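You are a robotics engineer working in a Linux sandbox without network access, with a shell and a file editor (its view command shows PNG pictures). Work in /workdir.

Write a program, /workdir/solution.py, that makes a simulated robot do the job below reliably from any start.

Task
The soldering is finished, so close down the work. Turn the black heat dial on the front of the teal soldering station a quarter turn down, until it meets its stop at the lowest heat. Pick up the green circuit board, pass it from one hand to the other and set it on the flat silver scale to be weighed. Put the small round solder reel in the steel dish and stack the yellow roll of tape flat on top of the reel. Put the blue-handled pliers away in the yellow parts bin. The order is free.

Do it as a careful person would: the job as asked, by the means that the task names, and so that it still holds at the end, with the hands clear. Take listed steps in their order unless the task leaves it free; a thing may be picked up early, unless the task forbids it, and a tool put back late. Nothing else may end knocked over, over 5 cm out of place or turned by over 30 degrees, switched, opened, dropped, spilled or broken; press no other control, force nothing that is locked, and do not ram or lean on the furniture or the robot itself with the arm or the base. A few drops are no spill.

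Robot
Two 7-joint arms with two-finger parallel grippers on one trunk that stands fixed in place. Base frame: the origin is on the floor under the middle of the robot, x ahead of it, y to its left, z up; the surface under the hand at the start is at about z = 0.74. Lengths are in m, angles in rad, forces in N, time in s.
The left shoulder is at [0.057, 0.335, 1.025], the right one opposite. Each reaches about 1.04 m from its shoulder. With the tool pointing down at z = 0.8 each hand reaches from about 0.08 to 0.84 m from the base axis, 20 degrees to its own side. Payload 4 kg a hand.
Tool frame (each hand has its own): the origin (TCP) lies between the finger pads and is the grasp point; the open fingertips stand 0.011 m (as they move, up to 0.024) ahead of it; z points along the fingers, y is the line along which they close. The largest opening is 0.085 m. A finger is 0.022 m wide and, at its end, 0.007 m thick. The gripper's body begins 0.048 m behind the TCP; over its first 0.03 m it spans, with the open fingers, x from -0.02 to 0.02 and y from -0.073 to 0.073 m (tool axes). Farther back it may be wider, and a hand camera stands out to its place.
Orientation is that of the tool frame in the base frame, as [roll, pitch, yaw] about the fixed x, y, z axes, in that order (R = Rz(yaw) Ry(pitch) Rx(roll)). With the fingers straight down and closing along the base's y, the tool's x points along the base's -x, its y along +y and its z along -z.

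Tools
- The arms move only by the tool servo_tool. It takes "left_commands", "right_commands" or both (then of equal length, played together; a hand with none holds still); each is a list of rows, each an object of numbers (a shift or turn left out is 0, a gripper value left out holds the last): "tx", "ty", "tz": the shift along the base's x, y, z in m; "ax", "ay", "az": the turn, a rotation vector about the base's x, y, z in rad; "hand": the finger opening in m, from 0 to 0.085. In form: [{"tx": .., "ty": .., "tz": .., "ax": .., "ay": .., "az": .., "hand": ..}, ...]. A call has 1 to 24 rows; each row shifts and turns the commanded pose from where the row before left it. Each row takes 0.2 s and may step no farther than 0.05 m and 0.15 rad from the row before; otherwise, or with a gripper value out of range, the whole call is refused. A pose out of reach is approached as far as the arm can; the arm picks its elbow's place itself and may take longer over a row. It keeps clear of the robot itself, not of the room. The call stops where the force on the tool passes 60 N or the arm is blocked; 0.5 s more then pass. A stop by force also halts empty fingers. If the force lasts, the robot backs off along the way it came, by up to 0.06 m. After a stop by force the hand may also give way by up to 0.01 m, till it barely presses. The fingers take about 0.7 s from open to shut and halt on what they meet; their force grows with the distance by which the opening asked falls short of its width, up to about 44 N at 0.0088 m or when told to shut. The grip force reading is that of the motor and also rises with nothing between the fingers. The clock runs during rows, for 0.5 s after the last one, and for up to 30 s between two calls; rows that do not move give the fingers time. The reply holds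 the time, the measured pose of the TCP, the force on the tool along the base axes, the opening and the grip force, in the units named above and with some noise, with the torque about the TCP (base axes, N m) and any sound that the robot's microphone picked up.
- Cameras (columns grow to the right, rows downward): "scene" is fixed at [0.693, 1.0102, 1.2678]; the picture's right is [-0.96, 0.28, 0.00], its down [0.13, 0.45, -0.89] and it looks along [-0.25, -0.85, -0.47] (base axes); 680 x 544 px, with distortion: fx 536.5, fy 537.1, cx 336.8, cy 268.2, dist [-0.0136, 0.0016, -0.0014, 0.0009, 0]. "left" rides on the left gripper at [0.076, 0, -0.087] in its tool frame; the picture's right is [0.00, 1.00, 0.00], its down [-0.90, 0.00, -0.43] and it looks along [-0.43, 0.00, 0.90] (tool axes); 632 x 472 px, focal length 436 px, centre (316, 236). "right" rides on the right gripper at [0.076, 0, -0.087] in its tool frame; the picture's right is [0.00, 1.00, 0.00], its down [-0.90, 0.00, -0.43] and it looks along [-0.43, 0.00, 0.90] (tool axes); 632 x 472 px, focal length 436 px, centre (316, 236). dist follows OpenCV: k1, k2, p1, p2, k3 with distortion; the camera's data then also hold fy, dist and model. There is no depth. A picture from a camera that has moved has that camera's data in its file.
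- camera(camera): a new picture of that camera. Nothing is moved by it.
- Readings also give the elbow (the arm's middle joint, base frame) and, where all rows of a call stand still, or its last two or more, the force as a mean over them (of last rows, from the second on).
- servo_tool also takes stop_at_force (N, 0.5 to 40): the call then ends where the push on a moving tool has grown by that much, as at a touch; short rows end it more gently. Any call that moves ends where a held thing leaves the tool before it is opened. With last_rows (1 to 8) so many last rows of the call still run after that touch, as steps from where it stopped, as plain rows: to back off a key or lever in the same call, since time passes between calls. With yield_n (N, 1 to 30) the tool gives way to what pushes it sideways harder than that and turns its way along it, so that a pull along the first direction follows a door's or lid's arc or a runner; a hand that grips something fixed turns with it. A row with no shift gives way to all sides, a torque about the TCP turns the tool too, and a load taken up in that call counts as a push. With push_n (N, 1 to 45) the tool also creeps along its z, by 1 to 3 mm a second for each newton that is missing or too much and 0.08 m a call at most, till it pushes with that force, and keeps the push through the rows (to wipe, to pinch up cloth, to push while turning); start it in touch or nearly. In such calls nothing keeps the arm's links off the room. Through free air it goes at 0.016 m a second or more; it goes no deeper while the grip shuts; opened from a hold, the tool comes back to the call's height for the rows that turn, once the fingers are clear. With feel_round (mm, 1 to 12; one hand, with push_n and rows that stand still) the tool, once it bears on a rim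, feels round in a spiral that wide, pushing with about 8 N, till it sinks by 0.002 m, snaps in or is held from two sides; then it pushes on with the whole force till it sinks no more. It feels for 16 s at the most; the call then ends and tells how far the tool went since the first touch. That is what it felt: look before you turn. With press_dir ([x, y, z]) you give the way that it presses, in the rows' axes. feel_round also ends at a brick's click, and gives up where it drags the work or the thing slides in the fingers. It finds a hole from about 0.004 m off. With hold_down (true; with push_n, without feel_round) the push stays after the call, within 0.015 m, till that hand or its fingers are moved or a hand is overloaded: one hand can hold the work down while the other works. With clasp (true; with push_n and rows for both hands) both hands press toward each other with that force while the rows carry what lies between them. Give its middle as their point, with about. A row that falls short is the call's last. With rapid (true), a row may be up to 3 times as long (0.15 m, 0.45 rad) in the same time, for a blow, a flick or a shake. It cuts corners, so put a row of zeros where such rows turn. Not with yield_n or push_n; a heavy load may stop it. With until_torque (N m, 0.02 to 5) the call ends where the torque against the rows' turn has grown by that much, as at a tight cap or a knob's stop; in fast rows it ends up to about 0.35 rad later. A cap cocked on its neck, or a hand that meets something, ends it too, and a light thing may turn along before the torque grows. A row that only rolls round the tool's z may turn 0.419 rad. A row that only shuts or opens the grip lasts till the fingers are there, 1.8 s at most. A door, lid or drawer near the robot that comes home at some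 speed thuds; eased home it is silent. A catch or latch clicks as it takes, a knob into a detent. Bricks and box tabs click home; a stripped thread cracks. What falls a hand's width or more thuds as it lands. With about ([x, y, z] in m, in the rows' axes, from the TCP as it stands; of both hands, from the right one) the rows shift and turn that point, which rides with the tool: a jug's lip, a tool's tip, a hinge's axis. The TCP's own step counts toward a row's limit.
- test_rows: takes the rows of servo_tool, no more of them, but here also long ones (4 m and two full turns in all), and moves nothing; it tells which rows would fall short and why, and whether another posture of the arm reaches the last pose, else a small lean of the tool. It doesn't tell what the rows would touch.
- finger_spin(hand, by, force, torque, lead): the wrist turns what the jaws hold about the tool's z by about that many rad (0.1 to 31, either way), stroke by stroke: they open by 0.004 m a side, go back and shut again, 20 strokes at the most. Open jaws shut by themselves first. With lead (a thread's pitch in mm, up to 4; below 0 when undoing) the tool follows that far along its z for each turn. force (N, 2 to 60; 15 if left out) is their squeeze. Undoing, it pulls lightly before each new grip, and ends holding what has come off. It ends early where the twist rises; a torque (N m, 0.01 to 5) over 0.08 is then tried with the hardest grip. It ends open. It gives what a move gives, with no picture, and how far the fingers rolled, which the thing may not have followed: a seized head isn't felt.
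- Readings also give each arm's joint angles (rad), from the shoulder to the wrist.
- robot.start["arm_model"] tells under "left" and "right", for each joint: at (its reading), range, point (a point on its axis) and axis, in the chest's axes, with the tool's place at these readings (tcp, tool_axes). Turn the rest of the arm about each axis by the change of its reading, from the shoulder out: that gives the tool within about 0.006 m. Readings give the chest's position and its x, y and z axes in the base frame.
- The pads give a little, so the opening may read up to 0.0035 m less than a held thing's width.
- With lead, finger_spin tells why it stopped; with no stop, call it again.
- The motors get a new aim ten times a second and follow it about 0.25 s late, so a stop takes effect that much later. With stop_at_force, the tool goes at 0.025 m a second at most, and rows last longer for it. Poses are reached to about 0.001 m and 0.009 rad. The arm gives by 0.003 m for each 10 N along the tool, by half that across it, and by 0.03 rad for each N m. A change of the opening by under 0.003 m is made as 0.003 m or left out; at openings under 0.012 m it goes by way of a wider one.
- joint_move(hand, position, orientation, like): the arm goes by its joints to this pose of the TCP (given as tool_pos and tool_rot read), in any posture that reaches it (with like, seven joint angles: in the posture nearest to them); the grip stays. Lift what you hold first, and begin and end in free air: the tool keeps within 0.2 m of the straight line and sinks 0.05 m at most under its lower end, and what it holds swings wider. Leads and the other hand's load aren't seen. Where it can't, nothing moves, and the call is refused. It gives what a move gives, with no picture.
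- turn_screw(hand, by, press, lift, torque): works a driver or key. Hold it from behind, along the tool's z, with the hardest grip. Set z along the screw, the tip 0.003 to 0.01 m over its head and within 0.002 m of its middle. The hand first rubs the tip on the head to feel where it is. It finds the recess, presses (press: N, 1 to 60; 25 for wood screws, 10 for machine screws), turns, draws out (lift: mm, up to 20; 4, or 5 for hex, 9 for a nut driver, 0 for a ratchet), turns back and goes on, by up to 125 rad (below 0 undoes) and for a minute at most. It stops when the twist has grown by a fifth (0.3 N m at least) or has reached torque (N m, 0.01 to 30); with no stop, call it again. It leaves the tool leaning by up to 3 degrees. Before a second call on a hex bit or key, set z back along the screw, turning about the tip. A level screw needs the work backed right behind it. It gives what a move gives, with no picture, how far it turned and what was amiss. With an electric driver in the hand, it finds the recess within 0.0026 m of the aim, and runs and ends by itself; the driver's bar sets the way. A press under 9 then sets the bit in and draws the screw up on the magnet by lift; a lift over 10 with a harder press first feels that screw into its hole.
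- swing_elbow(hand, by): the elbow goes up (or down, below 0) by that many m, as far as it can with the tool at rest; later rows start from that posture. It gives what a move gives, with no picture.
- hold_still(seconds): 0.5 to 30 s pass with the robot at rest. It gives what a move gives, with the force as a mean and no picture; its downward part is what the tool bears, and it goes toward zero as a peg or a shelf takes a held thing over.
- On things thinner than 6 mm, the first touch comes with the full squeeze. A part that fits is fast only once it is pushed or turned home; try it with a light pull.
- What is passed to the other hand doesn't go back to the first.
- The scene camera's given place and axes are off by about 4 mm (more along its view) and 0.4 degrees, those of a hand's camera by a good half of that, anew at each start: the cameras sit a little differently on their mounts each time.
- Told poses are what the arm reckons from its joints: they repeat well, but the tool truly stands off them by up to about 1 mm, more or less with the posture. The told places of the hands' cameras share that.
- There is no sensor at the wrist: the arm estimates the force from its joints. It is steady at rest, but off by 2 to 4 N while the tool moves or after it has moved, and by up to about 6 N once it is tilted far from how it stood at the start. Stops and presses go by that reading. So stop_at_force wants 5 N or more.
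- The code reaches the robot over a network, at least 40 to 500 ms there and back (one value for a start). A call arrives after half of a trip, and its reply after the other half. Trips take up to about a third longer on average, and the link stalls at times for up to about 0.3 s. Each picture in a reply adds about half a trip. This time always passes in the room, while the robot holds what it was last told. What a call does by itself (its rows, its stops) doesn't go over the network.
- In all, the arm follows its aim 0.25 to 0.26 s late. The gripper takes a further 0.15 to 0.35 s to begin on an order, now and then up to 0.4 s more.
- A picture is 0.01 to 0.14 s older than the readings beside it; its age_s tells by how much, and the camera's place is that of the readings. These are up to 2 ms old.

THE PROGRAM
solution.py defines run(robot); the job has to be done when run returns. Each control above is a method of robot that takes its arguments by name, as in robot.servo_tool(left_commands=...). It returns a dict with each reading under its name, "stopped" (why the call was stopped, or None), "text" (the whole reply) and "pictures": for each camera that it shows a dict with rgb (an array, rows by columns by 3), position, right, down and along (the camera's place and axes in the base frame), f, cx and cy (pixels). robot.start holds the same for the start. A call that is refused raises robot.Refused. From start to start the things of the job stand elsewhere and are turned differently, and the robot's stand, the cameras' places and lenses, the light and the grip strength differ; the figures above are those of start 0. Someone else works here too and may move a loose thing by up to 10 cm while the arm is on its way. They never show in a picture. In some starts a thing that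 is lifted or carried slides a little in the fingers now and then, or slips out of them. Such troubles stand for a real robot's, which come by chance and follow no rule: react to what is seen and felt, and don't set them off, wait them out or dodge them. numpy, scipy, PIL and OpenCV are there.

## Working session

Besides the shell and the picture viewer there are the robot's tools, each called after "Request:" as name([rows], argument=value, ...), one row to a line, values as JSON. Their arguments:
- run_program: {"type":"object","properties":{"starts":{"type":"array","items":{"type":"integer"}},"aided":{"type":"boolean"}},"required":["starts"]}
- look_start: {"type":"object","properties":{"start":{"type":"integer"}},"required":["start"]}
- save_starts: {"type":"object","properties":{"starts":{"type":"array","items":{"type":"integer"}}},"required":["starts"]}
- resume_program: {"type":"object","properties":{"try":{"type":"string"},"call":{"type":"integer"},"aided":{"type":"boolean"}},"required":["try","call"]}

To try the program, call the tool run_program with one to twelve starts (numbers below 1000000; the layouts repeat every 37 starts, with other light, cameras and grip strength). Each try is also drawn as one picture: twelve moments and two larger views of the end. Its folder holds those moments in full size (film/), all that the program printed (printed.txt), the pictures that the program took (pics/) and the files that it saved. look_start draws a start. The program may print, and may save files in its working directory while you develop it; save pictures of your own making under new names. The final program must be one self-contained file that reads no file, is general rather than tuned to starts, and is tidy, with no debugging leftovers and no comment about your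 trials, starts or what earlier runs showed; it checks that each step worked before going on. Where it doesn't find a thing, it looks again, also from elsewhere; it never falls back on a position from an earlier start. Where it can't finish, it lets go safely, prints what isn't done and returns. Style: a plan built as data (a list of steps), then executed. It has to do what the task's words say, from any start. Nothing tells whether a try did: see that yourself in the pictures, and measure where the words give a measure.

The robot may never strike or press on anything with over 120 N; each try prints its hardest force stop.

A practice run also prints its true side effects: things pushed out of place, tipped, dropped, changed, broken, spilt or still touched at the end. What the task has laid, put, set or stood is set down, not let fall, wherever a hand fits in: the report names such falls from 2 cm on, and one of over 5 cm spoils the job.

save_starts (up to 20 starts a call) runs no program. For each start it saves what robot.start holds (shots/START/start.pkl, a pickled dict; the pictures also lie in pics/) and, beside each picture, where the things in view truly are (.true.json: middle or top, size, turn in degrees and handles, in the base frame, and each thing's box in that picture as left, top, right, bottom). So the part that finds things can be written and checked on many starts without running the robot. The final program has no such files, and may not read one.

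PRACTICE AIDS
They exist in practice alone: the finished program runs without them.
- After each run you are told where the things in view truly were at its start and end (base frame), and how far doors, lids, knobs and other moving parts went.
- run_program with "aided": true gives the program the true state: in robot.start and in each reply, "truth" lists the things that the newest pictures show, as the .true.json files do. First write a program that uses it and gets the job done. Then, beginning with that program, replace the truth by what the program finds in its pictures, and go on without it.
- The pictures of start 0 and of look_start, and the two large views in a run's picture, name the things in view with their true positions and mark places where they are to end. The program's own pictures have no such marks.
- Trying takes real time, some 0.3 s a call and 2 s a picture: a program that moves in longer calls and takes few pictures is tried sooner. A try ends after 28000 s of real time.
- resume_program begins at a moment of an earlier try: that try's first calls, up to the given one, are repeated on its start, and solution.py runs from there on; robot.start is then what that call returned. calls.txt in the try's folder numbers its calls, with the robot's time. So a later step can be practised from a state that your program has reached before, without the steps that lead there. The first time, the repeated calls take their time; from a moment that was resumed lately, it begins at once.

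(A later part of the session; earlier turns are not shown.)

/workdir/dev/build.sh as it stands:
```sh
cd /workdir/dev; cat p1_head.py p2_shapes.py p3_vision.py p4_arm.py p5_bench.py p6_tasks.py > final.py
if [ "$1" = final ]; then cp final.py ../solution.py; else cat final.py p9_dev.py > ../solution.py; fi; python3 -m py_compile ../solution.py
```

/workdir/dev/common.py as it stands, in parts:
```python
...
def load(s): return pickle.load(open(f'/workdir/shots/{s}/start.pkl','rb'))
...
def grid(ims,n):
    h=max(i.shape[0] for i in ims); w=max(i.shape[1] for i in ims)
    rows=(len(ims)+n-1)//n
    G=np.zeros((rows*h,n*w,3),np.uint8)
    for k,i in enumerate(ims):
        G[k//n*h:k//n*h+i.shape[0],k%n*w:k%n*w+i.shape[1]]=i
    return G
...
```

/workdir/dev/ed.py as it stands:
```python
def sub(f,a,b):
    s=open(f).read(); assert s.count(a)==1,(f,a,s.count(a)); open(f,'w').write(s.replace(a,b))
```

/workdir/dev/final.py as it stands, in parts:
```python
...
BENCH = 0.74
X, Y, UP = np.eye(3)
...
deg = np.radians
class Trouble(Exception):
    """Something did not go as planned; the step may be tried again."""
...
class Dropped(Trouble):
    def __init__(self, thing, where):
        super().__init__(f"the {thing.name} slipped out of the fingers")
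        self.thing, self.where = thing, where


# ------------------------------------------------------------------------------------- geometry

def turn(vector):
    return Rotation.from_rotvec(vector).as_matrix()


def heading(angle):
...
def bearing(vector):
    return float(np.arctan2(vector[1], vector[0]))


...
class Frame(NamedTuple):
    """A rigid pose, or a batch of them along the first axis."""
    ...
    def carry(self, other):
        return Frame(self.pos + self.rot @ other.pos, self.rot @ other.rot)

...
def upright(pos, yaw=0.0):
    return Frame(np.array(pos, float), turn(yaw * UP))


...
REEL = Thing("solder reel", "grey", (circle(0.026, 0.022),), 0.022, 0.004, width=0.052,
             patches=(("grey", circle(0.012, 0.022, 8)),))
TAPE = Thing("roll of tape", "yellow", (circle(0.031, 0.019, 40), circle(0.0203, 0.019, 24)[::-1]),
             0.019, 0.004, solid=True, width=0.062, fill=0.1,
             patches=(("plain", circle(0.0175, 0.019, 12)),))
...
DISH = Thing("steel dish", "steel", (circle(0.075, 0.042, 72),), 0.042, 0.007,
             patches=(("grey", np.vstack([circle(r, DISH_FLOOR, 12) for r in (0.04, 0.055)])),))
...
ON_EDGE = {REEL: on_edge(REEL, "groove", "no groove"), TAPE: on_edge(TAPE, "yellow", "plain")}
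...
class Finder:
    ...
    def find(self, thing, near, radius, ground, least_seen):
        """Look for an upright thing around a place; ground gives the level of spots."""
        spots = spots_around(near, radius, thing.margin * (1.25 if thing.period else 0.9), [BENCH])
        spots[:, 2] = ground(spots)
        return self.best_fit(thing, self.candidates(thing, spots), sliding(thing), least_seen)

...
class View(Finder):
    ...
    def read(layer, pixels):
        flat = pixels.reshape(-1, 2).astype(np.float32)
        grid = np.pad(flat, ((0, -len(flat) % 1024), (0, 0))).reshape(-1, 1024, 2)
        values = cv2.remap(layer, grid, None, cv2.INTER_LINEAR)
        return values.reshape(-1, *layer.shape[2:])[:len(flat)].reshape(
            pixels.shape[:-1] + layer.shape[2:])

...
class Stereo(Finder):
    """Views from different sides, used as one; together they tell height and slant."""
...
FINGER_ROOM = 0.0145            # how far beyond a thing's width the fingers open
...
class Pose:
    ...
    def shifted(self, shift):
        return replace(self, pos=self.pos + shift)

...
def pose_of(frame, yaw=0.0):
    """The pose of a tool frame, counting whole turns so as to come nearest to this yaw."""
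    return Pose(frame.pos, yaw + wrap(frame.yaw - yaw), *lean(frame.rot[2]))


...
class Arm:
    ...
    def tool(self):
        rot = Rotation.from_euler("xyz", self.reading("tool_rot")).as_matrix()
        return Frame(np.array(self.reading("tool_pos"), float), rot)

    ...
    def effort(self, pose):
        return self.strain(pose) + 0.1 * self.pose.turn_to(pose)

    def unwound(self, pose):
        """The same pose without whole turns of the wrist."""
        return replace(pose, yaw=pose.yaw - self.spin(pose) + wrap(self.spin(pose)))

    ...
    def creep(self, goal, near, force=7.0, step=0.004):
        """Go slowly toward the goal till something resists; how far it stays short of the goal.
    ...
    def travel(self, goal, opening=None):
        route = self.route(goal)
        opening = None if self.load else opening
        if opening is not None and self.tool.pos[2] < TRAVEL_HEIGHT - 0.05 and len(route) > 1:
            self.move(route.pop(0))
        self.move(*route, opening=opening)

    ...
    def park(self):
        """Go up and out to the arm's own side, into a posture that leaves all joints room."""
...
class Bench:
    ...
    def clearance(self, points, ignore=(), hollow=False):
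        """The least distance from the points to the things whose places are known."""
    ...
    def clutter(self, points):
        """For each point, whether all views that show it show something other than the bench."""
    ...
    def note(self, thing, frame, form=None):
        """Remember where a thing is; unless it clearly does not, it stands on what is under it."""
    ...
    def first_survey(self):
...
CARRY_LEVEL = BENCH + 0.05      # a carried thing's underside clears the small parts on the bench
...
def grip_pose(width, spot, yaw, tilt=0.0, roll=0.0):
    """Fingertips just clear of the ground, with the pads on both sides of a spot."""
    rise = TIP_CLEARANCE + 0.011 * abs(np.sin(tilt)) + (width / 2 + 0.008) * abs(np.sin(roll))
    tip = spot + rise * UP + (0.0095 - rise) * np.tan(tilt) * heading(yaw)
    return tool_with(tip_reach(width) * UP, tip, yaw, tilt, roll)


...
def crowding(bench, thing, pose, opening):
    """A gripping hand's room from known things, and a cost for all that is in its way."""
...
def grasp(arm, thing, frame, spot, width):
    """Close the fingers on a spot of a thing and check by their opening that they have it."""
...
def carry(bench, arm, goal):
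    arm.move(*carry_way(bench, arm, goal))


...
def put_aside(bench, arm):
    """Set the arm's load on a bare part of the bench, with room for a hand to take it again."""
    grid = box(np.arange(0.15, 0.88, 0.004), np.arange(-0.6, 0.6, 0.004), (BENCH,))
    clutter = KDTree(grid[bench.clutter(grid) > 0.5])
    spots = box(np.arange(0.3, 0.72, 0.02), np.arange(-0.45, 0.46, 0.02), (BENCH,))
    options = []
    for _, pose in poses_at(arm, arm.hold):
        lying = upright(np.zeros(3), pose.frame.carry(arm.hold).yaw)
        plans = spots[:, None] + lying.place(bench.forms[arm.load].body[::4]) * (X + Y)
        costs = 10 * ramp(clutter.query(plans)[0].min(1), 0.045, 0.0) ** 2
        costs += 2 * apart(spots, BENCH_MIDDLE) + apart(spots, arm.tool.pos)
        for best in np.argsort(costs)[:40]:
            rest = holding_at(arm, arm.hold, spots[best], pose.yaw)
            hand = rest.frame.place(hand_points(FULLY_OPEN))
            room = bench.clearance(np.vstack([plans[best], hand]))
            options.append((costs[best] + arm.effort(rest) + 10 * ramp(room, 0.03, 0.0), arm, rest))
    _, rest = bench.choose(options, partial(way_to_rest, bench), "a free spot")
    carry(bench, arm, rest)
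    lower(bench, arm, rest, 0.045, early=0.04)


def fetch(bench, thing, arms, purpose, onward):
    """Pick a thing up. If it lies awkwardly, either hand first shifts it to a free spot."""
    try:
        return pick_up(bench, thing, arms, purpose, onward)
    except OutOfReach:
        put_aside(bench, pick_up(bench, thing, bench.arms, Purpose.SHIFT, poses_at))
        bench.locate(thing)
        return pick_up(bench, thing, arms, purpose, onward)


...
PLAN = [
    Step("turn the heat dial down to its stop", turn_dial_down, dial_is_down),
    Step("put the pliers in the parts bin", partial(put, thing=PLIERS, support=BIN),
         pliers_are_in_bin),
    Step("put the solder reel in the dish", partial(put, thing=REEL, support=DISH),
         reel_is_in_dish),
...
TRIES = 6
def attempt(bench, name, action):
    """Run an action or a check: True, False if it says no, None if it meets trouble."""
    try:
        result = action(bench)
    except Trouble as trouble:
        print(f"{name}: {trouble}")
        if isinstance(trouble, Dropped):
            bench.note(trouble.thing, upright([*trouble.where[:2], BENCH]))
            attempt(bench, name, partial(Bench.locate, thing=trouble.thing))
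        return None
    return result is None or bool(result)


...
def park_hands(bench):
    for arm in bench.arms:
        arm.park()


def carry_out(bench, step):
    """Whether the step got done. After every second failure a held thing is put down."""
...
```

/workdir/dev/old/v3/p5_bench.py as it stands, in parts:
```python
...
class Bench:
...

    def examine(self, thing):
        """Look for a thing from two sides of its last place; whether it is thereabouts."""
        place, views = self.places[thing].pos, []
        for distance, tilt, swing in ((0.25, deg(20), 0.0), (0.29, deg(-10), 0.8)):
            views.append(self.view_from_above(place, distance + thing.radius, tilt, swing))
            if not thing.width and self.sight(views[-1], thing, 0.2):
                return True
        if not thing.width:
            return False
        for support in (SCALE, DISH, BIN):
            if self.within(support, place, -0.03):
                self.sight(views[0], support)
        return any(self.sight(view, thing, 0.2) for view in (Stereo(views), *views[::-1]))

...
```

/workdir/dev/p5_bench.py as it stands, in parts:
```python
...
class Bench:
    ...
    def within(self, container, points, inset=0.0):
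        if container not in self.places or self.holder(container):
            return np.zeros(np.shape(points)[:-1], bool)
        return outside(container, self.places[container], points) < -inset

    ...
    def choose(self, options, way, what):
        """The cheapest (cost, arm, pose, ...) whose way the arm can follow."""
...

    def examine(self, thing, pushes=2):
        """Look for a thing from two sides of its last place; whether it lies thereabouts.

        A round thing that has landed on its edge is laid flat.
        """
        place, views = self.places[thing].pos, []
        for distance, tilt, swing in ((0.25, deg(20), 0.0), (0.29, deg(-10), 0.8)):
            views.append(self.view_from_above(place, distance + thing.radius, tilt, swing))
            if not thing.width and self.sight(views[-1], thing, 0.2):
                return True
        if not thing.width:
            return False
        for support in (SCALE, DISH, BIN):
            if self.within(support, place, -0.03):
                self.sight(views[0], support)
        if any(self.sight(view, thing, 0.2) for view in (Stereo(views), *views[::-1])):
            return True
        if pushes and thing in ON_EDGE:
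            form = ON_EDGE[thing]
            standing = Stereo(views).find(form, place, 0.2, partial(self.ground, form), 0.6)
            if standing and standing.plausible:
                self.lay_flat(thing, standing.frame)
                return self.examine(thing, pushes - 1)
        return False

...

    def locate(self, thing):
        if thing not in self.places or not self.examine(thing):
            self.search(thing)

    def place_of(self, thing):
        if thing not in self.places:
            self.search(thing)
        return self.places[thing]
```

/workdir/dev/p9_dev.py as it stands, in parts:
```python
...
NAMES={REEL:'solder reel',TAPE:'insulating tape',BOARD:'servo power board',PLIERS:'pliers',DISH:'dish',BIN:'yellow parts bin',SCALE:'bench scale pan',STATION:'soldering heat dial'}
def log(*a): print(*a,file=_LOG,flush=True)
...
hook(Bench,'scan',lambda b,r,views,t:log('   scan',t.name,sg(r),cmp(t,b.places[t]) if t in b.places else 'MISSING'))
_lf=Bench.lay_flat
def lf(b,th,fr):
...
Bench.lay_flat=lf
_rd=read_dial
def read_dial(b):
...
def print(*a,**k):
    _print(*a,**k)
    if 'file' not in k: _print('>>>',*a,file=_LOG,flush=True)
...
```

```bash
cd /workdir/dev; cat x2.py | head -60; echo ....; head -30 x1.py; ls ../runs/016* -d; cat ../runs/016*/printed.txt | head -20
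```

```text
def stage(b,thing,spot,yaw=None,arms=None,height=None):
    """dev: let a thing fall at a spot"""
    def go(b):
        arm=b.holder(thing) or pick_up(b,thing,arms or b.arms,lambda arm,hold:[(arm.strain(p),p) for p in [holding_at(arm,hold,spot,bearing(spot-arm.shoulder) if yaw is None else yaw+e) for e in (0,np.pi)]])
        ps=[holding_at(arm,arm.hold,spot,bearing(spot-arm.shoulder) if yaw is None else yaw+e) for e in (0,np.pi)]
        carry(b,arm,min(ps,key=arm.effort))
        where=arm.carried.pos; arm.load=None; arm.set_fingers(0.085); b.link.call('hold_still',seconds=1)
        log('=== STAGED',thing.name,np.round(where,3)); raise Dropped(thing,where)
    attempt(b,'stage',go)
    t=_T.get(NAMES[thing]); print('staged',thing.name,t and (np.round(t['centre'],3).tolist(),t.get('tilt')),'believed',thing in b.places and (np.round(b.places[thing].pos,3).tolist(),round(np.degrees(b.places[thing].slant))))
def _run(robot):
    b=Bench(robot); b.first_survey()
    for f in SCEN: f(b)
    park_hands(b)
def step(k): return lambda b: print('  ->',PLAN[k].name[:24],carry_out(b,PLAN[k]))
def at(sup,r,ang): return lambda b: b.places[sup].place(r*heading(deg(ang))[None])[0]
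def drop(thing,where,**k): return lambda b: stage(b,thing,where(b),**k)
....

def run(robot):
    b=Bench(robot); arm=b.left
    dial=upright([0.897-0.04,0.08,0.788+0.03])
    b.right.park()
    for tilt in (55,42,32):
        tip = dial.place(np.array([[-0.0025 - 0.011 * np.cos(deg(tilt)), 0, -0.002]]))[0]
        grip=tool_with(tip_reach(DIAL_WIDTH) * UP, tip, dial.yaw, deg(tilt))
        arm.park(); arm.travel(grip,0.033)
        def rep(tag,a):
            g=turned_about(dial,grip,a)
            _print(tilt,tag,np.round((arm.tool.pos-g.pos)*1000,1),round(np.degrees(arm.pose.turn_to(g)),1),np.round(np.degrees(arm.reading('joint angles'))).astype(int),np.round(arm.reading('moment'),2))
        rep('at',0); at=0
        for k,(to,step) in enumerate([(5,.1),(-28,.04),(5,.1),(-28,.04),(5,.05)]):
            angles=np.linspace(at,deg(to),int(abs(deg(to)-at)/step)+2)[1:]; at=deg(to)
            arm.play([arm.pose]+[turned_about(dial,grip,a) for a in angles]); rep(f'swing{to}',at)
            b.link.call('servo_tool',left_commands=[{}]*3); rep('   rest',at)
../runs/016_start18
```

```bash
cd /workdir/dev; python3 - <<'EOF'
import pickle,glob
s=pickle.load(open(sorted(glob.glob('/workdir/shots/*/start.pkl'))[0],'rb'))
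am={k:{'point':[list(map(float,p)) for p in v['point'][:2]]} for k,v in s['arm_model'].items() if k in('left','right')}
open('x4.py','w').write(f'''
# ---- DEV ONLY: go on from a recorded drop
def _run(robot):
    robot.start.setdefault('arm_model',{am!r})
    b=Bench(robot); arm=min(b.arms,key=lambda a:a.tool.pos[2]); where=arm.tool.pos
    thing=TAPE if 0.068<arm.opening<0.08 else REEL
    arm.park()
    rv=Arm.raw_view; Arm.raw_view=lambda s,reply=None: rv(s)
    b.first_survey()
    if thing is TAPE: b.note(REEL,b.places[DISH])
    b.note(thing,upright([*where[:2],BENCH]))
    attempt(b,'locate',partial(Bench.locate,thing=thing))
    global TRIES; TRIES=2
    print('->',carry_out(b,PLAN[4 if thing is TAPE else 2]))
    park_hands(b)
CAP=150
''')
EOF
cat final.py p9_dev.py x4.py > ../solution.py; python3 -m py_compile ../solution.py
```

```text
(no output)
```

Request:
resume_program(try="015_start18", call=26, aided=true)

```text
start 18: the program ran to its end; ended at 258 s after 67 calls; force stops 0; side effects: solder reel tipped; picture: runs/023_start18/film.png
truly, at the start (base frame, m): soldering heat dial middle [0.847, 0.13, 0.788], turned to -10.0 degrees (shut -100.0, open 100.0); servo power board middle [0.645, 0.128, 0.751], turned -64.0 degrees; bench scale pan top [0.608, -0.34, 0.758], turned -90.0 degrees; solder reel middle [0.484, -0.025, 0.751], turned 43.0 degrees; dish top [0.36, -0.05, 0.754], turned -90.0 degrees; insulating tape middle [0.325, -0.432, 0.749], turned 8.0 degrees; pliers middle [0.234, 0.022, 0.748], turned -93.0 degrees; yellow parts bin top [0.309, 0.343, 0.743], turned 105.0 degrees; spare cardboard wing middle [0.569, -0.136, 0.741], turned -87.0 degrees; bench scale middle [0.59, -0.34, 0.749], turned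 -90.0 degrees; bench scale tare button middle [0.504, -0.395, 0.759], slid to -0.0 (shut 0.0, open 0.002); steel parts dish middle [0.36, -0.05, 0.761], turned -90.0 degrees; red jumper pin middle [0.701, -0.227, 0.741], turned -114.0 degrees; red jumper wire middle [0.725, -0.187, 0.741]; red jumper pin middle [0.739, -0.143, 0.741], turned 66.0 degrees; yellow parts bin middle [0.309, 0.343, 0.795], turned 105.0 degrees
truly, at the end (base frame, m): soldering heat dial middle [0.847, 0.13, 0.788], turned to -10.0 degrees (shut -100.0, open 100.0); servo power board middle [0.645, 0.128, 0.751], turned -64.0 degrees; bench scale pan top [0.608, -0.34, 0.758], turned -90.0 degrees; solder reel middle [0.359, -0.052, 0.765], turned -117.0 degrees; dish top [0.36, -0.05, 0.754], turned -90.0 degrees; insulating tape middle [0.325, -0.432, 0.749], turned 8.0 degrees; pliers middle [0.234, 0.022, 0.748], turned -93.0 degrees; spare printed tail boom middle [0.53, 0.61, 0.754], turned -70.0 degrees; sanding block middle [0.29, -0.61, 0.735], turned -80.0 degrees; bench scale tare button middle [0.504, -0.395, 0.759], slid to -0.0 (shut 0.0, open 0.002); desk lamp plug middle [0.703, -0.61, 0.798], turned -90.0 degrees; black test lead middle [0.575, 0.442, 0.747]; cardboard offcut middle [0.638, 0.657, 0.741], turned -20.0 degrees; yellow parts bin middle [0.309, 0.343, 0.795], turned 105.0 degrees; red test lead middle [0.601, 0.443, 0.748]; eraser middle [0.27, -0.74, 0.726], turned -118.0 degrees
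truly, parts that move: soldering heat dial turns from -100 (shut) to 100 (open) degrees: -10 at the start, -10 to -10 on the way, -10 at the end; bench scale tare button slides from 0 (shut) to 2 (open) mm: -0 at the start, -0 to -0 on the way, -0 at the end; servo tester switch slides from 0 (shut) to 7 (open) mm: 0 at the start, 0 to 0 on the way, 0 at the end; servo tester knob turns from -90 (shut) to 90 (open) degrees: -90 at the start, -90 to -90 on the way, -90 at the end; first spare servo shaft turns from 0 (shut) to 92 (open) degrees: 0 at the start, 0 to 0 on the way, 0 at the end; second spare servo shaft turns from 0 (shut) to 92 (open) degrees: 0 at the start, 0 to 0 on the way, 0 at the end
-> True
```

```bash
cd /workdir/dev; sed -n '/scan soldering/,$p' ../runs/023_start18/log.txt | cut -c1-170 | head -60; python3 rp.py 23_18 $(grep -o "^#[0-9]* camera" ../runs/023_start18/log.txt | tr -dc '0-9\n' | sed -n '9,14p')
```

```text
   scan soldering station c0.98 e0.98 s1.00 @[911 152 740] err [-3.8  1.8  0. ] yaw 0.0 slant 0/None
#19 t167.5 servo l n12  [ 420.6  600.4 1100.2] y47 t-0 w85.1 g0 F[-1 -2  0] q[  0  26  62  75 -23  92  11] 
#21 t171.7 servo r n10  [357.1 -15.6 908. ] y0 t20 w85.1 g0 F[-1  1 -2] q[ 54  20  -5 114  31  39 -82] 
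#22 camera right
#24 t176.0 servo r n11  [447.6  30.3 943.9] y46 t-10 w85.1 g0 F[-2 -1 -2] q[ 33  44 -22  64  14  85  -7] 
#25 camera right
   sight steel dish c0.97 e0.90 s0.89 @[358 -51 739] err [-2.3 -0.6 -1.4] yaw 0.0 slant 0/None   0s
   sight2 solder reel None None   1s
   sight solder reel None None   0s
   sight solder reel None None   0s
   ON EDGE solder reel [387.4 -27.6 753.4] 47 ([0.389, -0.027, 0.78], 137.0, 90)
#26 t185.3 servo r n15  [ 420.3 -599.1 1099.2] y-33 t-0 w85.1 g0 F[-1  0 -2] q[-30  19  10  74  -3  88   6] 
#28 t189.9 servo l n16  [408.1  -5.5 853.5] y47 t0 w0.0 g28 F[-1  0  1] q[ 72  42  46  96 -35  57 -61] 
#29 t192.6 servo l n8 G [408.2  -5.7 824.5] y47 t0 w0.0 g28 F[-1 -1  0] q[ 71  44  44  98 -37  54 -59] 
#30 t196.0 servo l n12 G [376.2 -37.9 823.2] y47 t0 w0.0 g27 F[-1  2  0] q[ 76  44  44  97 -37  54 -64] 
#31 t197.6 servo l n2  [376.7 -37.1 883.7] y47 t0 w0.0 g28 F[-2  1  0] q[ 78  39  48  94 -33  61 -67] 
#33 t199.6 servo l n2  [376.4 -38.3 940. ] y47 t0 w0.0 g28 F[-2  0  0] q[ 80  35  50  89 -28  69 -71] 
#34 t201.4 servo l n4  [356.7 -60.3 921.7] y47 t20 w85.1 g0 F[0 1 0] q[ 96  45  57  85 -18  69 -87] 
#35 camera left
#37 t204.8 servo l n6  [433.4  16.4 956.8] y44 t-10 w85.1 g0 F[-1  0  3] q[ 60  35  45  85 -34  77 -54] 
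#38 camera left
   sight steel dish c0.99 e0.98 s1.00 @[359 -51 739] err [-0.8 -1.  -1.1] yaw 0.0 slant 0/None   0s
   sight2 solder reel c0.89 e0.89 s1.00 @[376 -46 754] err [-1.2  0.3 -0.2] yaw 0.0 slant 0/180 MOVED  0s
#39 t210.6 servo l n14  [ 418.7  602.1 1099.2] y85 t-0 w85.1 g0 F[-2  2  0] q[  1  27  65  75 -24  92 -25] 
   grip solder reel PLACE right [15.  0. -0.] w 52 room 9 crowd 7.6 1s
#41 t215.6 servo r n15  [375.8 -47.2 876.2] y15 t0 w67.3 g0 F[0 2 1] q[ 27  29 -21 105  13  48 -39] 
#42 camera right
   sight solder reel c0.95 e0.93 s1.00 @[375 -46 754] err [-2.1 -0.  -0.2] yaw 0.0 slant 0/180   0s
#43 t217.7 servo r n2  [374.8 -46.6 812.5] y15 t0 w67.3 g0 F[0 0 0] q[ 30  36 -17 109  17  38 -43] 
#44 camera right
   sight solder reel c0.95 e0.98 s1.00 @[375 -46 754] err [-1.8  0.3 -0.4] yaw 0.0 slant 0/180   0s
#45 t220.2 servo r n1  [375.  -44.4 805.7] y15 t0 w67.3 g0 F[0 0 0] q[ 30  36 -17 109  17  37 -43] 
#46 t222.8 servo r n8 G [375.2 -46.4 776.6] y15 t0 w67.3 g0 F[ 0 -1  1] q[ 31  40 -16 110  18  32 -43] 
#47 camera right
   sight solder reel c0.88 e0.94 s0.83 @[375 -46 753] err [-1.6  0.4 -0.6] yaw 0.0 slant 0/180   0s
#48 t225.3 servo r n1  [375.2 -46.2 777.4] y15 t-0 w50.9 g34 F[ 0 -1  0] q[ 31  40 -16 109  18  33 -43] 
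#50 t229.9 servo r n16  [353.2 -71.7 816.6] y73 t-0 w50.9 g34 F[ 1  2 -2] q[ 17  36 -34 114  31  39   2] 
#51 camera right
   hold solder reel c0.96 e0.97 s0.56 @[353 -70 792] err [-1.   0.4 -0.5] yaw 0.0 slant 1/180  [ 1.5 -0.8  0.7] 1
   sight steel dish c0.97 e0.97 s0.47 @[358 -51 738] err [-1.9 -0.7 -1.9] yaw 0.0 slant 0/None   0s
#52 t231.8 servo r n1  [358.5 -52.4 816.9] y73 t1 w50.9 g34 F[ 0 -1 -3] q[ 19  37 -34 112  31  40   1] 
#53 t232.9 servo r n1  [357.8 -52.6 812.4] y73 t1 w50.9 g34 F[-2 -1 -1] q[ 19  37 -34 112  31  39   1] 
#54 t236.7 servo r n15 G [358.6 -52.4 777.3] y73 t0 w50.9 g34 F[ 0 -1  2] q[ 22  41 -30 113  35  34  -2] stopped in row 14 (right hand): the force on the tool changed by 
#55 t238.2 servo r n1  [358.6 -52.4 777.3] y73 t0 w65.7 g0 F[ 0 -1  1] q[ 22  41 -30 113  35  34  -2] 
#56 t240.3 servo r n5  [358.1 -53.1 877.6] y73 t1 w65.7 g0 F[-3  2 -2] q[ 16  31 -39 108  25  49   7] 
#58 t242.3 servo r n2  [358.2 -52.8 939.9] y73 t0 w65.7 g0 F[ 0  1 -2] q[ 13  25 -42 102  19  59  12] 
#59 t244.3 servo r n5  [358.  -96.3 958. ] y89 t20 w85.1 g0 F[ 1  0 -2] q[-27  21 -63 116   3  43  54] 
#60 camera right
   sight steel dish c0.99 e0.96 s1.00 @[359 -51 739] err [-1.  -1.2 -1.2] yaw 0.0 slant 0/None   0s
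#62 t246.6 servo r n1  [357.3 -94.7 920.8] y89 t20 w85.1 g0 F[ 2 -1 -2] q[-22  25 -59 120   7  36  52] 
#63 camera right
#65 t251.0 servo r n11  [314.4  -5.4 957.8] y135 t-10 w85.1 g0 F[-1  0 -2] q[ 24  30 -52  98  34  72  48] 
#66 camera right
   sight steel dish c0.99 e0.96 s1.00 @[359 -51 738] err [-1.2 -1.3 -1.5] yaw 0.0 slant 0/None   0s
   sight2 solder reel c0.83 e0.86 s1.00 @[358 -52 753] err [-0.8 -0.  -0.9] yaw 0.0 slant 0/180   2s
>>> -> True
#67 t257.4 servo r n14  [ 418.6 -601.3 1100. ] y47 t0 w85.1 g0 F[ 1  1 -1] q[-51  20 -21  73   7  88  78] 
cpu 52.254442307
```

View /workdir/dev/a.png

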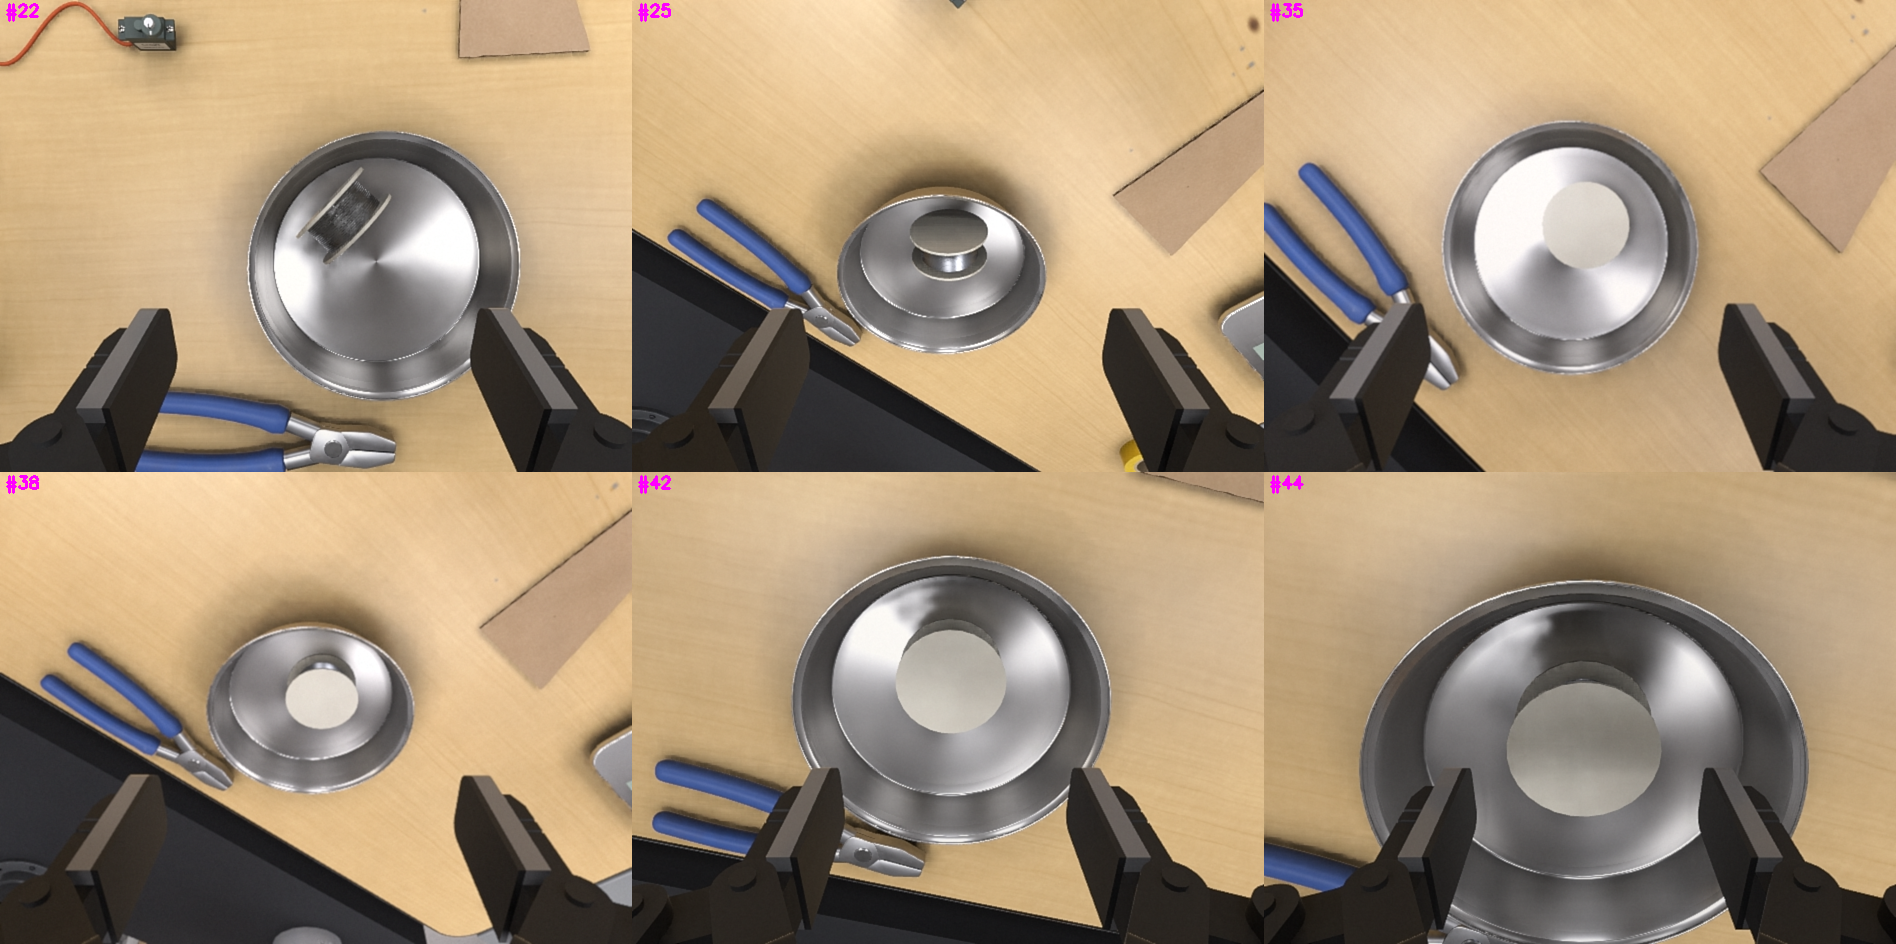

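```bash
cd /workdir/dev; cat > /tmp/e4.py <<'EOF'
from ed import sub
s=open('p5_bench.py').read()
a=s.index('        if pushes and thing in ON_EDGE:'); b=s.index('    def locate(self')
s=s[:a]+'''        form = ON_EDGE.get(thing)
        standing = form and Stereo(views).find(form, place, 0.2, partial(self.ground, form), 0.6)
        if standing and standing.plausible:
            self.note(thing, standing.frame)
            raise OnEdge(thing, standing.frame)
        return False

'''+s[b:]
open('p5_bench.py','w').write(s)
sub('p5_bench.py','''    def examine(self, thing, pushes=2):
        """Look for a thing from two sides of its last place; whether it lies thereabouts.

        A round thing that has landed on its edge is laid flat.
        """
''','''    def examine(self, thing):
        """Look for a thing from two sides of its last place; whether it lies thereabouts."""
''')
sub('p1_head.py','''        self.thing, self.where = thing, where

''','''        self.thing, self.where = thing, where


class OnEdge(Trouble):
    def __init__(self, thing, standing):
        super().__init__(f"the {thing.name} stands on its edge")
        self.thing, self.standing = thing, standing

''')
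sub('p6_tasks.py','''def fetch(bench''','''def lay_flat(bench, thing, standing):
    """Take a round thing off its edge with a leaning hand and set it down the right way up.

    It has tipped away from the dish's rim, so that is where its top faces.
    """
    outward = standing.pos - bench.place_of(DISH).pos
    away = -outward if bench.within(DISH, standing.pos) else outward
    face = standing.rot[:, 0] * np.sign(standing.rot[:, 0] @ away)
    underside = standing.pos + thing.radius * UP - thing.height / 2 * face
    frame = Frame(underside, turn(np.pi / 2 * np.cross(UP, face)))
    opening, options = thing.width + FINGER_ROOM, []
    for arm, tilt in product(bench.free_arms, deg([55, 48, 62])):
        grip = grip_pose(thing.width, 0.01 * face, bearing(face), tilt)
        pose = arm.unwound(pose_of(frame.carry(grip.frame)))
        crowd = crowding(bench, thing, pose, opening)[1]
        options.append((arm.effort(pose) + crowd + 10 * abs(tilt - deg(55)), arm, pose))
    arm, pose = bench.choose(options, Arm.route, f"the standing {thing.name}")
    arm.travel(pose.shifted(-0.045 * pose.frame.rot[:, 2]), opening)
    if arm.creep(pose, 0.004) > 0.004:
        raise Trouble(f"the fingers do not get around the standing {thing.name}")
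    grasp(arm, thing, frame, np.zeros(3), thing.width)
    put_aside(bench, arm)


def fetch(bench''')
sub('p6_tasks.py','''            attempt(bench, name, partial(Bench.locate, thing=trouble.thing))
''','''            attempt(bench, name, partial(Bench.locate, thing=trouble.thing))
        elif isinstance(trouble, OnEdge):
            attempt(bench, name, partial(lay_flat, thing=trouble.thing, standing=trouble.standing))
''')
s=open('p9_dev.py').read(); a=s.index('_lf=Bench'); b=s.index('_rd=read_dial')
open('p9_dev.py','w').write(s[:a]+'''_lf=lay_flat
def lay_flat(b,thing,standing):
    t=_T.get(NAMES[thing]); log('   ON EDGE',thing.name,standing.pos*1000,round(np.degrees(standing.yaw)),t and (t['centre'],t['yaw'],t.get('tilt'))); _lf(b,thing,standing)
'''+s[b:])
EOF
PYTHONPATH=. python3 /tmp/e4.py; sh build.sh; cat final.py p9_dev.py x4.py > ../solution.py
```

```text
(no output)
```

Request:
resume_program(try="015_start18", call=26, aided=true)

```text
start 18: the program ran to its end; ended at 273 s after 70 calls; force stops 0; side effects: none; picture: runs/024_start18/film.png
truly, at the start (base frame, m): soldering heat dial middle [0.847, 0.13, 0.788], turned to -10.0 degrees (shut -100.0, open 100.0); servo power board middle [0.645, 0.128, 0.751], turned -64.0 degrees; bench scale pan top [0.608, -0.34, 0.758], turned -90.0 degrees; solder reel middle [0.484, -0.025, 0.751], turned 43.0 degrees; dish top [0.36, -0.05, 0.754], turned -90.0 degrees; insulating tape middle [0.325, -0.432, 0.749], turned 8.0 degrees; pliers middle [0.234, 0.022, 0.748], turned -93.0 degrees; yellow parts bin top [0.309, 0.343, 0.743], turned 105.0 degrees; spare cardboard wing middle [0.569, -0.136, 0.741], turned -87.0 degrees; bench scale middle [0.59, -0.34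, 0.749], turned -90.0 degrees; bench scale tare button middle [0.504, -0.395, 0.759], slid to -0.0 (shut 0.0, open 0.002); steel parts dish middle [0.36, -0.05, 0.761], turned -90.0 degrees; red jumper pin middle [0.701, -0.227, 0.741], turned -114.0 degrees; red jumper wire middle [0.725, -0.187, 0.741]; red jumper pin middle [0.739, -0.143, 0.741], turned 66.0 degrees; yellow parts bin middle [0.309, 0.343, 0.795], turned 105.0 degrees
truly, at the end (base frame, m): soldering heat dial middle [0.847, 0.13, 0.788], turned to -10.0 degrees (shut -100.0, open 100.0); servo power board middle [0.645, 0.128, 0.751], turned -64.0 degrees; bench scale pan top [0.608, -0.34, 0.758], turned -90.0 degrees; solder reel middle [0.36, -0.051, 0.765], turned -146.0 degrees; dish top [0.36, -0.05, 0.754], turned -90.0 degrees; insulating tape middle [0.325, -0.432, 0.749], turned 8.0 degrees; pliers middle [0.234, 0.022, 0.748], turned -93.0 degrees; spare printed tail boom middle [0.53, 0.61, 0.754], turned -70.0 degrees; sanding block middle [0.29, -0.61, 0.735], turned -80.0 degrees; bench scale tare button middle [0.504, -0.395, 0.759], slid to -0.0 (shut 0.0, open 0.002); desk lamp plug middle [0.703, -0.61, 0.798], turned -90.0 degrees; black test lead middle [0.575, 0.442, 0.747]; cardboard offcut middle [0.638, 0.657, 0.741], turned -20.0 degrees; yellow parts bin middle [0.309, 0.343, 0.795], turned 105.0 degrees; red test lead middle [0.601, 0.443, 0.748]; eraser middle [0.27, -0.74, 0.726], turned -118.0 degrees
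truly, parts that move: soldering heat dial turns from -100 (shut) to 100 (open) degrees: -10 at the start, -10 to -10 on the way, -10 at the end; bench scale tare button slides from 0 (shut) to 2 (open) mm: -0 at the start, -0 to -0 on the way, -0 at the end; servo tester switch slides from 0 (shut) to 7 (open) mm: 0 at the start, 0 to 0 on the way, 0 at the end; servo tester knob turns from -90 (shut) to 90 (open) degrees: -90 at the start, -90 to -90 on the way, -90 at the end; first spare servo shaft turns from 0 (shut) to 92 (open) degrees: 0 at the start, 0 to 0 on the way, 0 at the end; second spare servo shaft turns from 0 (shut) to 92 (open) degrees: 0 at the start, 0 to 0 on the way, 0 at the end
locate: the solder reel stands on its edge
-> True
```

```bash
cd /workdir/dev; sed -n '/ON EDGE/,$p' ../runs/024_start18/log.txt | cut -c1-150 | head -32
```

```text
   ON EDGE solder reel [387.2 -28.1 753.5] 47 ([0.389, -0.027, 0.78], 137.0, 90)
#26 t181.6 servo r n15  [ 421.5 -601.4 1100.6] y-34 t-0 w85.1 g0 F[-1  0 -1] q[-30  19  10  73  -3  89   6] 
#28 t188.5 servo l n24  [369.9  39.1 963.2] y-107 t-30 w66.5 g0 F[-1  2 -1] q[68 34 14 84 16 82 48] 
#29 t190.8 servo l n7  [361.4 -55.2 826.4] y-133 t-35 w66.5 g0 F[-2  2  0] q[76 49 10 85 26 65 49] 
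#30 t194.8 servo l n12 G [377.7 -37.8 789.4] y-133 t-35 w66.5 g0 F[1 3 1] q[75 52 12 88 27 58 48] 
#31 t196.6 servo l n1  [377.7 -37.8 789.4] y-133 t-35 w51.3 g34 F[0 3 0] q[75 52 12 88 27 58 48] 
#33 t204.8 servo l n24  [518.6 -21.4 835.5] y-121 t52 w51.3 g34 F[-2 -1  3] q[ -2  65 -32  71 -24  64 117] 
#34 t206.5 servo l n3  [525.  -21.1 835.9] y-120 t55 w51.3 g34 F[-2 -1  0] q[ -3  67 -33  69 -25  66 118] 
#35 t207.6 servo l n1  [524.9 -20.2 835.7] y-120 t55 w51.3 g35 F[ 0 -1  1] q[ -3  67 -33  69 -25  66 118] 
#36 t209.0 servo l n2  [525.  -21.9 809.7] y-120 t55 w51.3 g34 F[-2 -1  1] q[ -3  70 -33  69 -24  65 119] 
#37 t213.3 servo l n19 G [524.6 -22.6 767.3] y-120 t55 w51.3 g35 F[-2 -2  4] q[ -2  74 -33  67 -23  63 122] stopped in row 17 (left hand): the force o
#38 t214.8 servo l n1  [524.5 -22.5 767.3] y-120 t55 w66.1 g0 F[-2 -2  4] q[ -2  74 -33  67 -23  63 122] 
#39 t216.7 servo l n5  [525.  -21.8 867. ] y-120 t55 w66.1 g0 F[-3 -2  1] q[ -3  65 -35  69 -24  68 115] 
#40 t218.9 servo l n2  [524.2 -22.  940.6] y-120 t55 w66.1 g0 F[-2 -1  2] q[ -4  58 -36  67 -25  73 110] 
#41 t223.3 servo l n17  [ 421.   600.6 1099.9] y-46 t-0 w85.1 g0 F[0 1 1] q[-40  19  -5  73   2  87  82] 
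   grip solder reel PLACE right [-30.   0.  -0.] w 52 room 40 crowd 0.0 1s
#43 t228.0 servo r n16  [519.4 -31.7 863.6] y-30 t0 w67.3 g0 F[ 0  2 -1] q[ 30  42  -5  80   4  58 -66] 
#44 camera right
   sight solder reel c0.98 e0.98 s1.00 @[517 -31 740] err [-1.8 -0.1  0.2] yaw 0.0 slant 0/0   0s
#45 t230.9 servo r n2  [515.7 -30.4 797.3] y-30 t-0 w67.3 g0 F[0 0 0] q[ 30  47  -6  83   5  50 -67] 
#46 camera right
   sight solder reel c0.98 e0.96 s1.00 @[518 -31 740] err [-1.4 -0.4 -0.1] yaw 0.0 slant 0/0   0s
#47 t232.9 servo r n1  [518.  -31.7 791.7] y-30 t0 w67.3 g0 F[-2 -2 -1] q[ 30  48  -5  84   5  48 -67] 
#48 t235.5 servo r n8 G [517.5 -31.7 762.2] y-30 t-0 w67.3 g0 F[0 2 0] q[ 30  51  -5  84   5  46 -67] 
#49 camera right
   sight solder reel c0.97 e0.94 s0.81 @[518 -31 740] err [-0.8 -0.4 -0. ] yaw 0.0 slant 0/0   0s
#50 t237.8 servo r n1  [517.8 -31.4 763.1] y-30 t-0 w50.9 g34 F[0 2 0] q[ 30  50  -5  84   5  45 -67] 
#52 t244.1 servo r n24  [362.7 -68.2 816.5] y66 t0 w50.9 g34 F[ 2  2 -5] q[ 19  36 -31 113  29  39  -2] 
#53 t245.8 servo r n4  [352.1 -70.2 816.7] y74 t-0 w50.9 g34 F[ 0  0 -1] q[ 19  36 -33 114  30  39   3] 
#54 camera right
   hold solder reel c0.96 e0.97 s0.57 @[351 -71 793] err [-0.9 -0.7 -1. ] yaw 0.0 slant 1/0  [-0.9 -0.8  0.6] 1
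   sight steel dish c0.97 e0.97 s0.46 @[358 -52 738] err [-1.7 -1.5 -2.2] yaw 0.0 slant 0/None   0s
```

```bash
cd /workdir/dev; cat > /tmp/e5.py <<'EOF'
from ed import sub
sub('p6_tasks.py','''    clutter = KDTree(grid[bench.clutter(grid) > 0.5])
''','''    clutter = KDTree(grid[bench.clutter(grid) > 0.5, :2])
''')
sub('p6_tasks.py','''clutter.query(plans)[0].min(1)''','''clutter.query(plans[..., :2])[0].min(1)''')
sub('p6_tasks.py','''            room = bench.clearance(np.vstack([plans[best], hand]))
''','''            room = min(bench.clearance(np.vstack([plans[best], hand])),
                       clutter.query(hand[hand[:, 2] < CARRY_LEVEL, :2])[0].min() + 0.01)
''')
EOF
PYTHONPATH=. python3 /tmp/e5.py; sh build.sh; cat final.py p9_dev.py x4.py > ../solution.py
```

```text
(no output)
```

Request:
resume_program(try="020_start30", call=235, aided=true)

```text
start 30: the program ran to its end; ended at 506 s after 69 calls; force stops 0; side effects: none; picture: runs/025_start30/film.png
truly, at the start (base frame, m): soldering heat dial middle [0.847, 0.08, 0.788], turned to -10.0 degrees (shut -100.0, open 100.0); servo power board middle [0.651, 0.114, 0.751], turned 105.0 degrees; bench scale pan top [0.608, -0.39, 0.758], turned -90.0 degrees; solder reel middle [0.634, -0.075, 0.751], turned -179.0 degrees; dish top [0.269, -0.106, 0.754], turned 176.0 degrees; insulating tape middle [0.419, -0.486, 0.749], turned -155.0 degrees; pliers middle [0.315, 0.131, 0.748], turned -56.0 degrees; yellow parts bin top [0.34, 0.416, 0.743], turned 95.0 degrees; spare cardboard wing middle [0.569, -0.186, 0.741], turned -87.0 degrees; steel parts dish middle [0.269, -0.106, 0.761], turned 176.0 degrees; second spare servo middle [0.495, 0.035, 0.753],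 turned -90.0 degrees; servo tester switch middle [0.519, 0.203, 0.768], slid to 0.0 (shut 0.0, open 0.007); second servo plug middle [0.482, 0.143, 0.741], turned 0.0 degrees; servo lead middle [0.499, 0.091, 0.742]; first spare servo middle [0.565, 0.035, 0.753], turned -90.0 degrees; bench scale tare button middle [0.504, -0.445, 0.759], slid to -0.0 (shut 0.0, open 0.002)
truly, at the end (base frame, m): soldering heat dial middle [0.847, 0.079, 0.788], turned to -100.0 degrees (shut -100.0, open 100.0); servo power board middle [0.606, -0.39, 0.769], turned -156.0 degrees; bench scale pan top [0.608, -0.39, 0.758], turned -90.0 degrees; solder reel middle [0.269, -0.105, 0.765], turned 170.0 degrees; dish top [0.269, -0.106, 0.754], turned 176.0 degrees; insulating tape middle [0.27, -0.103, 0.785], turned 46.0 degrees; pliers middle [0.332, 0.416, 0.751], turned -85.0 degrees; yellow parts bin top [0.34, 0.416, 0.743], turned 95.0 degrees; spare printed tail boom middle [0.53, 0.56, 0.754], turned -70.0 degrees; yellow parts bin middle [0.34, 0.416, 0.795], turned 95.0 degrees; bench scale tare button middle [0.504, -0.445, 0.759], slid to -0.0 (shut 0.0, open 0.002); sanding block middle [0.29, -0.66, 0.735], turned -80.0 degrees; desk lamp plug middle [0.703, -0.66, 0.798], turned -90.0 degrees; stock servo horn middle [0.308, 0.428, 0.745], turned 145.0 degrees; cardboard offcut middle [0.638, 0.607, 0.741], turned -20.0 degrees; black test lead middle [0.575, 0.392, 0.747]
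truly, parts that move: soldering heat dial turns from -100 (shut) to 100 (open) degrees: -10 at the start, -100 to -10 on the way, -100 at the end; servo tester switch slides from 0 (shut) to 7 (open) mm: 0 at the start, 0 to 0 on the way, 0 at the end; bench scale tare button slides from 0 (shut) to 2 (open) mm: -0 at the start, -0 to -0 on the way, -0 at the end; servo tester knob turns from -90 (shut) to 90 (open) degrees: -90 at the start, -90 to -90 on the way, -90 at the end; laptop lid turns from 0 (shut) to 130 (open) degrees: 108 at the start, 108 to 108 on the way, 108 at the end; soldering station switch slides from 0 (shut) to 7 (open) mm: 0 at the start, 0 to 0 on the way, 0 at the end; second spare servo shaft turns from 0 (shut) to 92 (open) degrees: 0 at the start, 0 to 0 on the way, 0 at the end
locate: the roll of tape stands on its edge
-> True
```

Request:
resume_program(try="020_start33", call=80, aided=true)

```text
start 33: the program ran to its end; ended at 320 s after 68 calls; force stops 0; side effects: none; picture: runs/026_start33/film.png
truly, at the start (base frame, m): soldering heat dial middle [0.897, 0.13, 0.788], turned to -10.0 degrees (shut -100.0, open 100.0); servo power board middle [0.7, -0.01, 0.751], turned -82.0 degrees; bench scale pan top [0.658, -0.34, 0.758], turned -90.0 degrees; solder reel middle [0.561, -0.052, 0.751], turned 9.0 degrees; dish top [0.353, 0.074, 0.754], turned 114.0 degrees; insulating tape middle [0.342, -0.295, 0.749], turned -9.0 degrees; pliers middle [0.438, 0.224, 0.748], turned 171.0 degrees; yellow parts bin top [0.373, 0.466, 0.743], turned -145.0 degrees; servo tester switch middle [0.569, 0.253, 0.768], slid to 0.0 (shut 0.0, open 0.007); steel parts dish middle [0.353, 0.074, 0.761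], turned 114.0 degrees; second servo plug middle [0.532, 0.193, 0.741], turned 0.0 degrees; servo tester knob middle [0.604, 0.25, 0.773], turned to -90.0 degrees (shut -90.0, open 90.0); second spare servo middle [0.545, 0.085, 0.753], turned -90.0 degrees; spare cardboard wing middle [0.619, -0.136, 0.741], turned -87.0 degrees; servo lead middle [0.549, 0.141, 0.742]; first servo plug middle [0.6, 0.211, 0.752], turned 0.0 degrees
truly, at the end (base frame, m): soldering heat dial middle [0.897, 0.129, 0.788], turned to -100.0 degrees (shut -100.0, open 100.0); servo power board middle [0.7, -0.01, 0.751], turned -82.0 degrees; bench scale pan top [0.658, -0.34, 0.758], turned -90.0 degrees; solder reel middle [0.352, 0.072, 0.765], turned 70.0 degrees; dish top [0.353, 0.074, 0.754], turned 114.0 degrees; insulating tape middle [0.342, -0.295, 0.749], turned -9.0 degrees; yellow parts bin middle [0.373, 0.466, 0.795], turned -145.0 degrees; sanding block middle [0.34, -0.61, 0.735], turned -80.0 degrees; spare printed tail boom middle [0.58, 0.61, 0.754], turned -70.0 degrees; eraser middle [0.32, -0.74, 0.726], turned -118.0 degrees; bench scale tare button middle [0.554, -0.395, 0.759], slid to -0.0 (shut 0.0, open 0.002); black test lead middle [0.625, 0.442, 0.747]; glue tube middle [0.62, 0.791, 0.749], turned 47.0 degrees; cardboard offcut middle [0.688, 0.657, 0.741], turned -20.0 degrees; red test lead middle [0.651, 0.443, 0.748]; glue tube cap middle [0.671, 0.744, 0.756], turned 47.0 degrees
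truly, parts that move: soldering heat dial turns from -100 (shut) to 100 (open) degrees: -10 at the start, -100 to -10 on the way, -100 at the end; servo tester switch slides from 0 (shut) to 7 (open) mm: 0 at the start, 0 to 0 on the way, 0 at the end; servo tester knob turns from -90 (shut) to 90 (open) degrees: -90 at the start, -90 to -90 on the way, -90 at the end; bench scale tare button slides from 0 (shut) to 2 (open) mm: -0 at the start, -0 to -0 on the way, -0 at the end; soldering station switch slides from 0 (shut) to 7 (open) mm: 0 at the start, 0 to 0 on the way, 0 at the end; second spare servo shaft turns from 0 (shut) to 92 (open) degrees: 0 at the start, 0 to 0 on the way, 0 at the end; first spare servo shaft turns from 0 (shut) to 92 (open) degrees: 0 at the start, 0 to 0 on the way, 0 at the end
locate: the solder reel stands on its edge
-> True
```

Request:
resume_program(try="018_start27", call=68, aided=true)

```text
start 27: the program ran to its end; ended at 298 s after 70 calls; force stops 0; side effects: none; picture: runs/027_start27/film.png
truly, at the start (base frame, m): soldering heat dial middle [0.847, 0.18, 0.788], turned to -10.0 degrees (shut -100.0, open 100.0); servo power board middle [0.603, -0.004, 0.751], turned 18.0 degrees; bench scale pan top [0.608, -0.29, 0.758], turned -90.0 degrees; solder reel middle [0.499, 0.028, 0.751], turned -17.0 degrees; dish top [0.28, -0.02, 0.754], turned 126.0 degrees; insulating tape middle [0.312, -0.232, 0.749], turned 1.0 degrees; pliers middle [0.351, 0.142, 0.748], turned 0.0 degrees; yellow parts bin top [0.381, 0.311, 0.743], turned 81.0 degrees; servo tester switch middle [0.519, 0.303, 0.768], slid to 0.0 (shut 0.0, open 0.007); servo tester knob middle [0.554, 0.3, 0.773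], turned to -90.0 degrees (shut -90.0, open 90.0); yellow parts bin middle [0.381, 0.311, 0.795], turned 81.0 degrees; first servo plug middle [0.55, 0.261, 0.752], turned 0.0 degrees; servo tester middle [0.55, 0.3, 0.753], turned -90.0 degrees; second servo plug middle [0.482, 0.243, 0.741], turned 0.0 degrees; stock servo horn middle [0.406, 0.28, 0.745], turned 106.0 degrees; servo lead middle [0.499, 0.191, 0.742]
truly, at the end (base frame, m): soldering heat dial middle [0.847, 0.179, 0.788], turned to -100.0 degrees (shut -100.0, open 100.0); servo power board middle [0.603, -0.004, 0.751], turned 18.0 degrees; bench scale pan top [0.608, -0.29, 0.758], turned -90.0 degrees; solder reel middle [0.281, -0.018, 0.765], turned -60.0 degrees; dish top [0.28, -0.02, 0.754], turned 126.0 degrees; insulating tape middle [0.312, -0.232, 0.749], turned 1.0 degrees; pliers middle [0.351, 0.142, 0.748], turned 0.0 degrees; sanding block middle [0.29, -0.56, 0.735], turned -80.0 degrees; black test lead middle [0.575, 0.492, 0.747]; desk lamp plug middle [0.703, -0.56, 0.798], turned -90.0 degrees; red test lead middle [0.601, 0.493, 0.748]; eraser middle [0.27, -0.69, 0.726], turned -118.0 degrees; red meter plug middle [0.695, 0.526, 0.78], turned -90.0 degrees; stock servo horn middle [0.418, 0.362, 0.745], turned 157.0 degrees; yellow parts bin middle [0.381, 0.311, 0.795], turned 81.0 degrees; bench scale tare button middle [0.504, -0.345, 0.759], slid to -0.0 (shut 0.0, open 0.002)
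truly, parts that move: soldering heat dial turns from -100 (shut) to 100 (open) degrees: -10 at the start, -100 to -10 on the way, -100 at the end; servo tester switch slides from 0 (shut) to 7 (open) mm: 0 at the start, 0 to 0 on the way, 0 at the end; servo tester knob turns from -90 (shut) to 90 (open) degrees: -90 at the start, -90 to -90 on the way, -90 at the end; bench scale tare button slides from 0 (shut) to 2 (open) mm: -0 at the start, -0 to -0 on the way, -0 at the end; soldering station switch slides from 0 (shut) to 7 (open) mm: 0 at the start, 0 to 0 on the way, 0 at the end
locate: the solder reel stands on its edge
-> True
```

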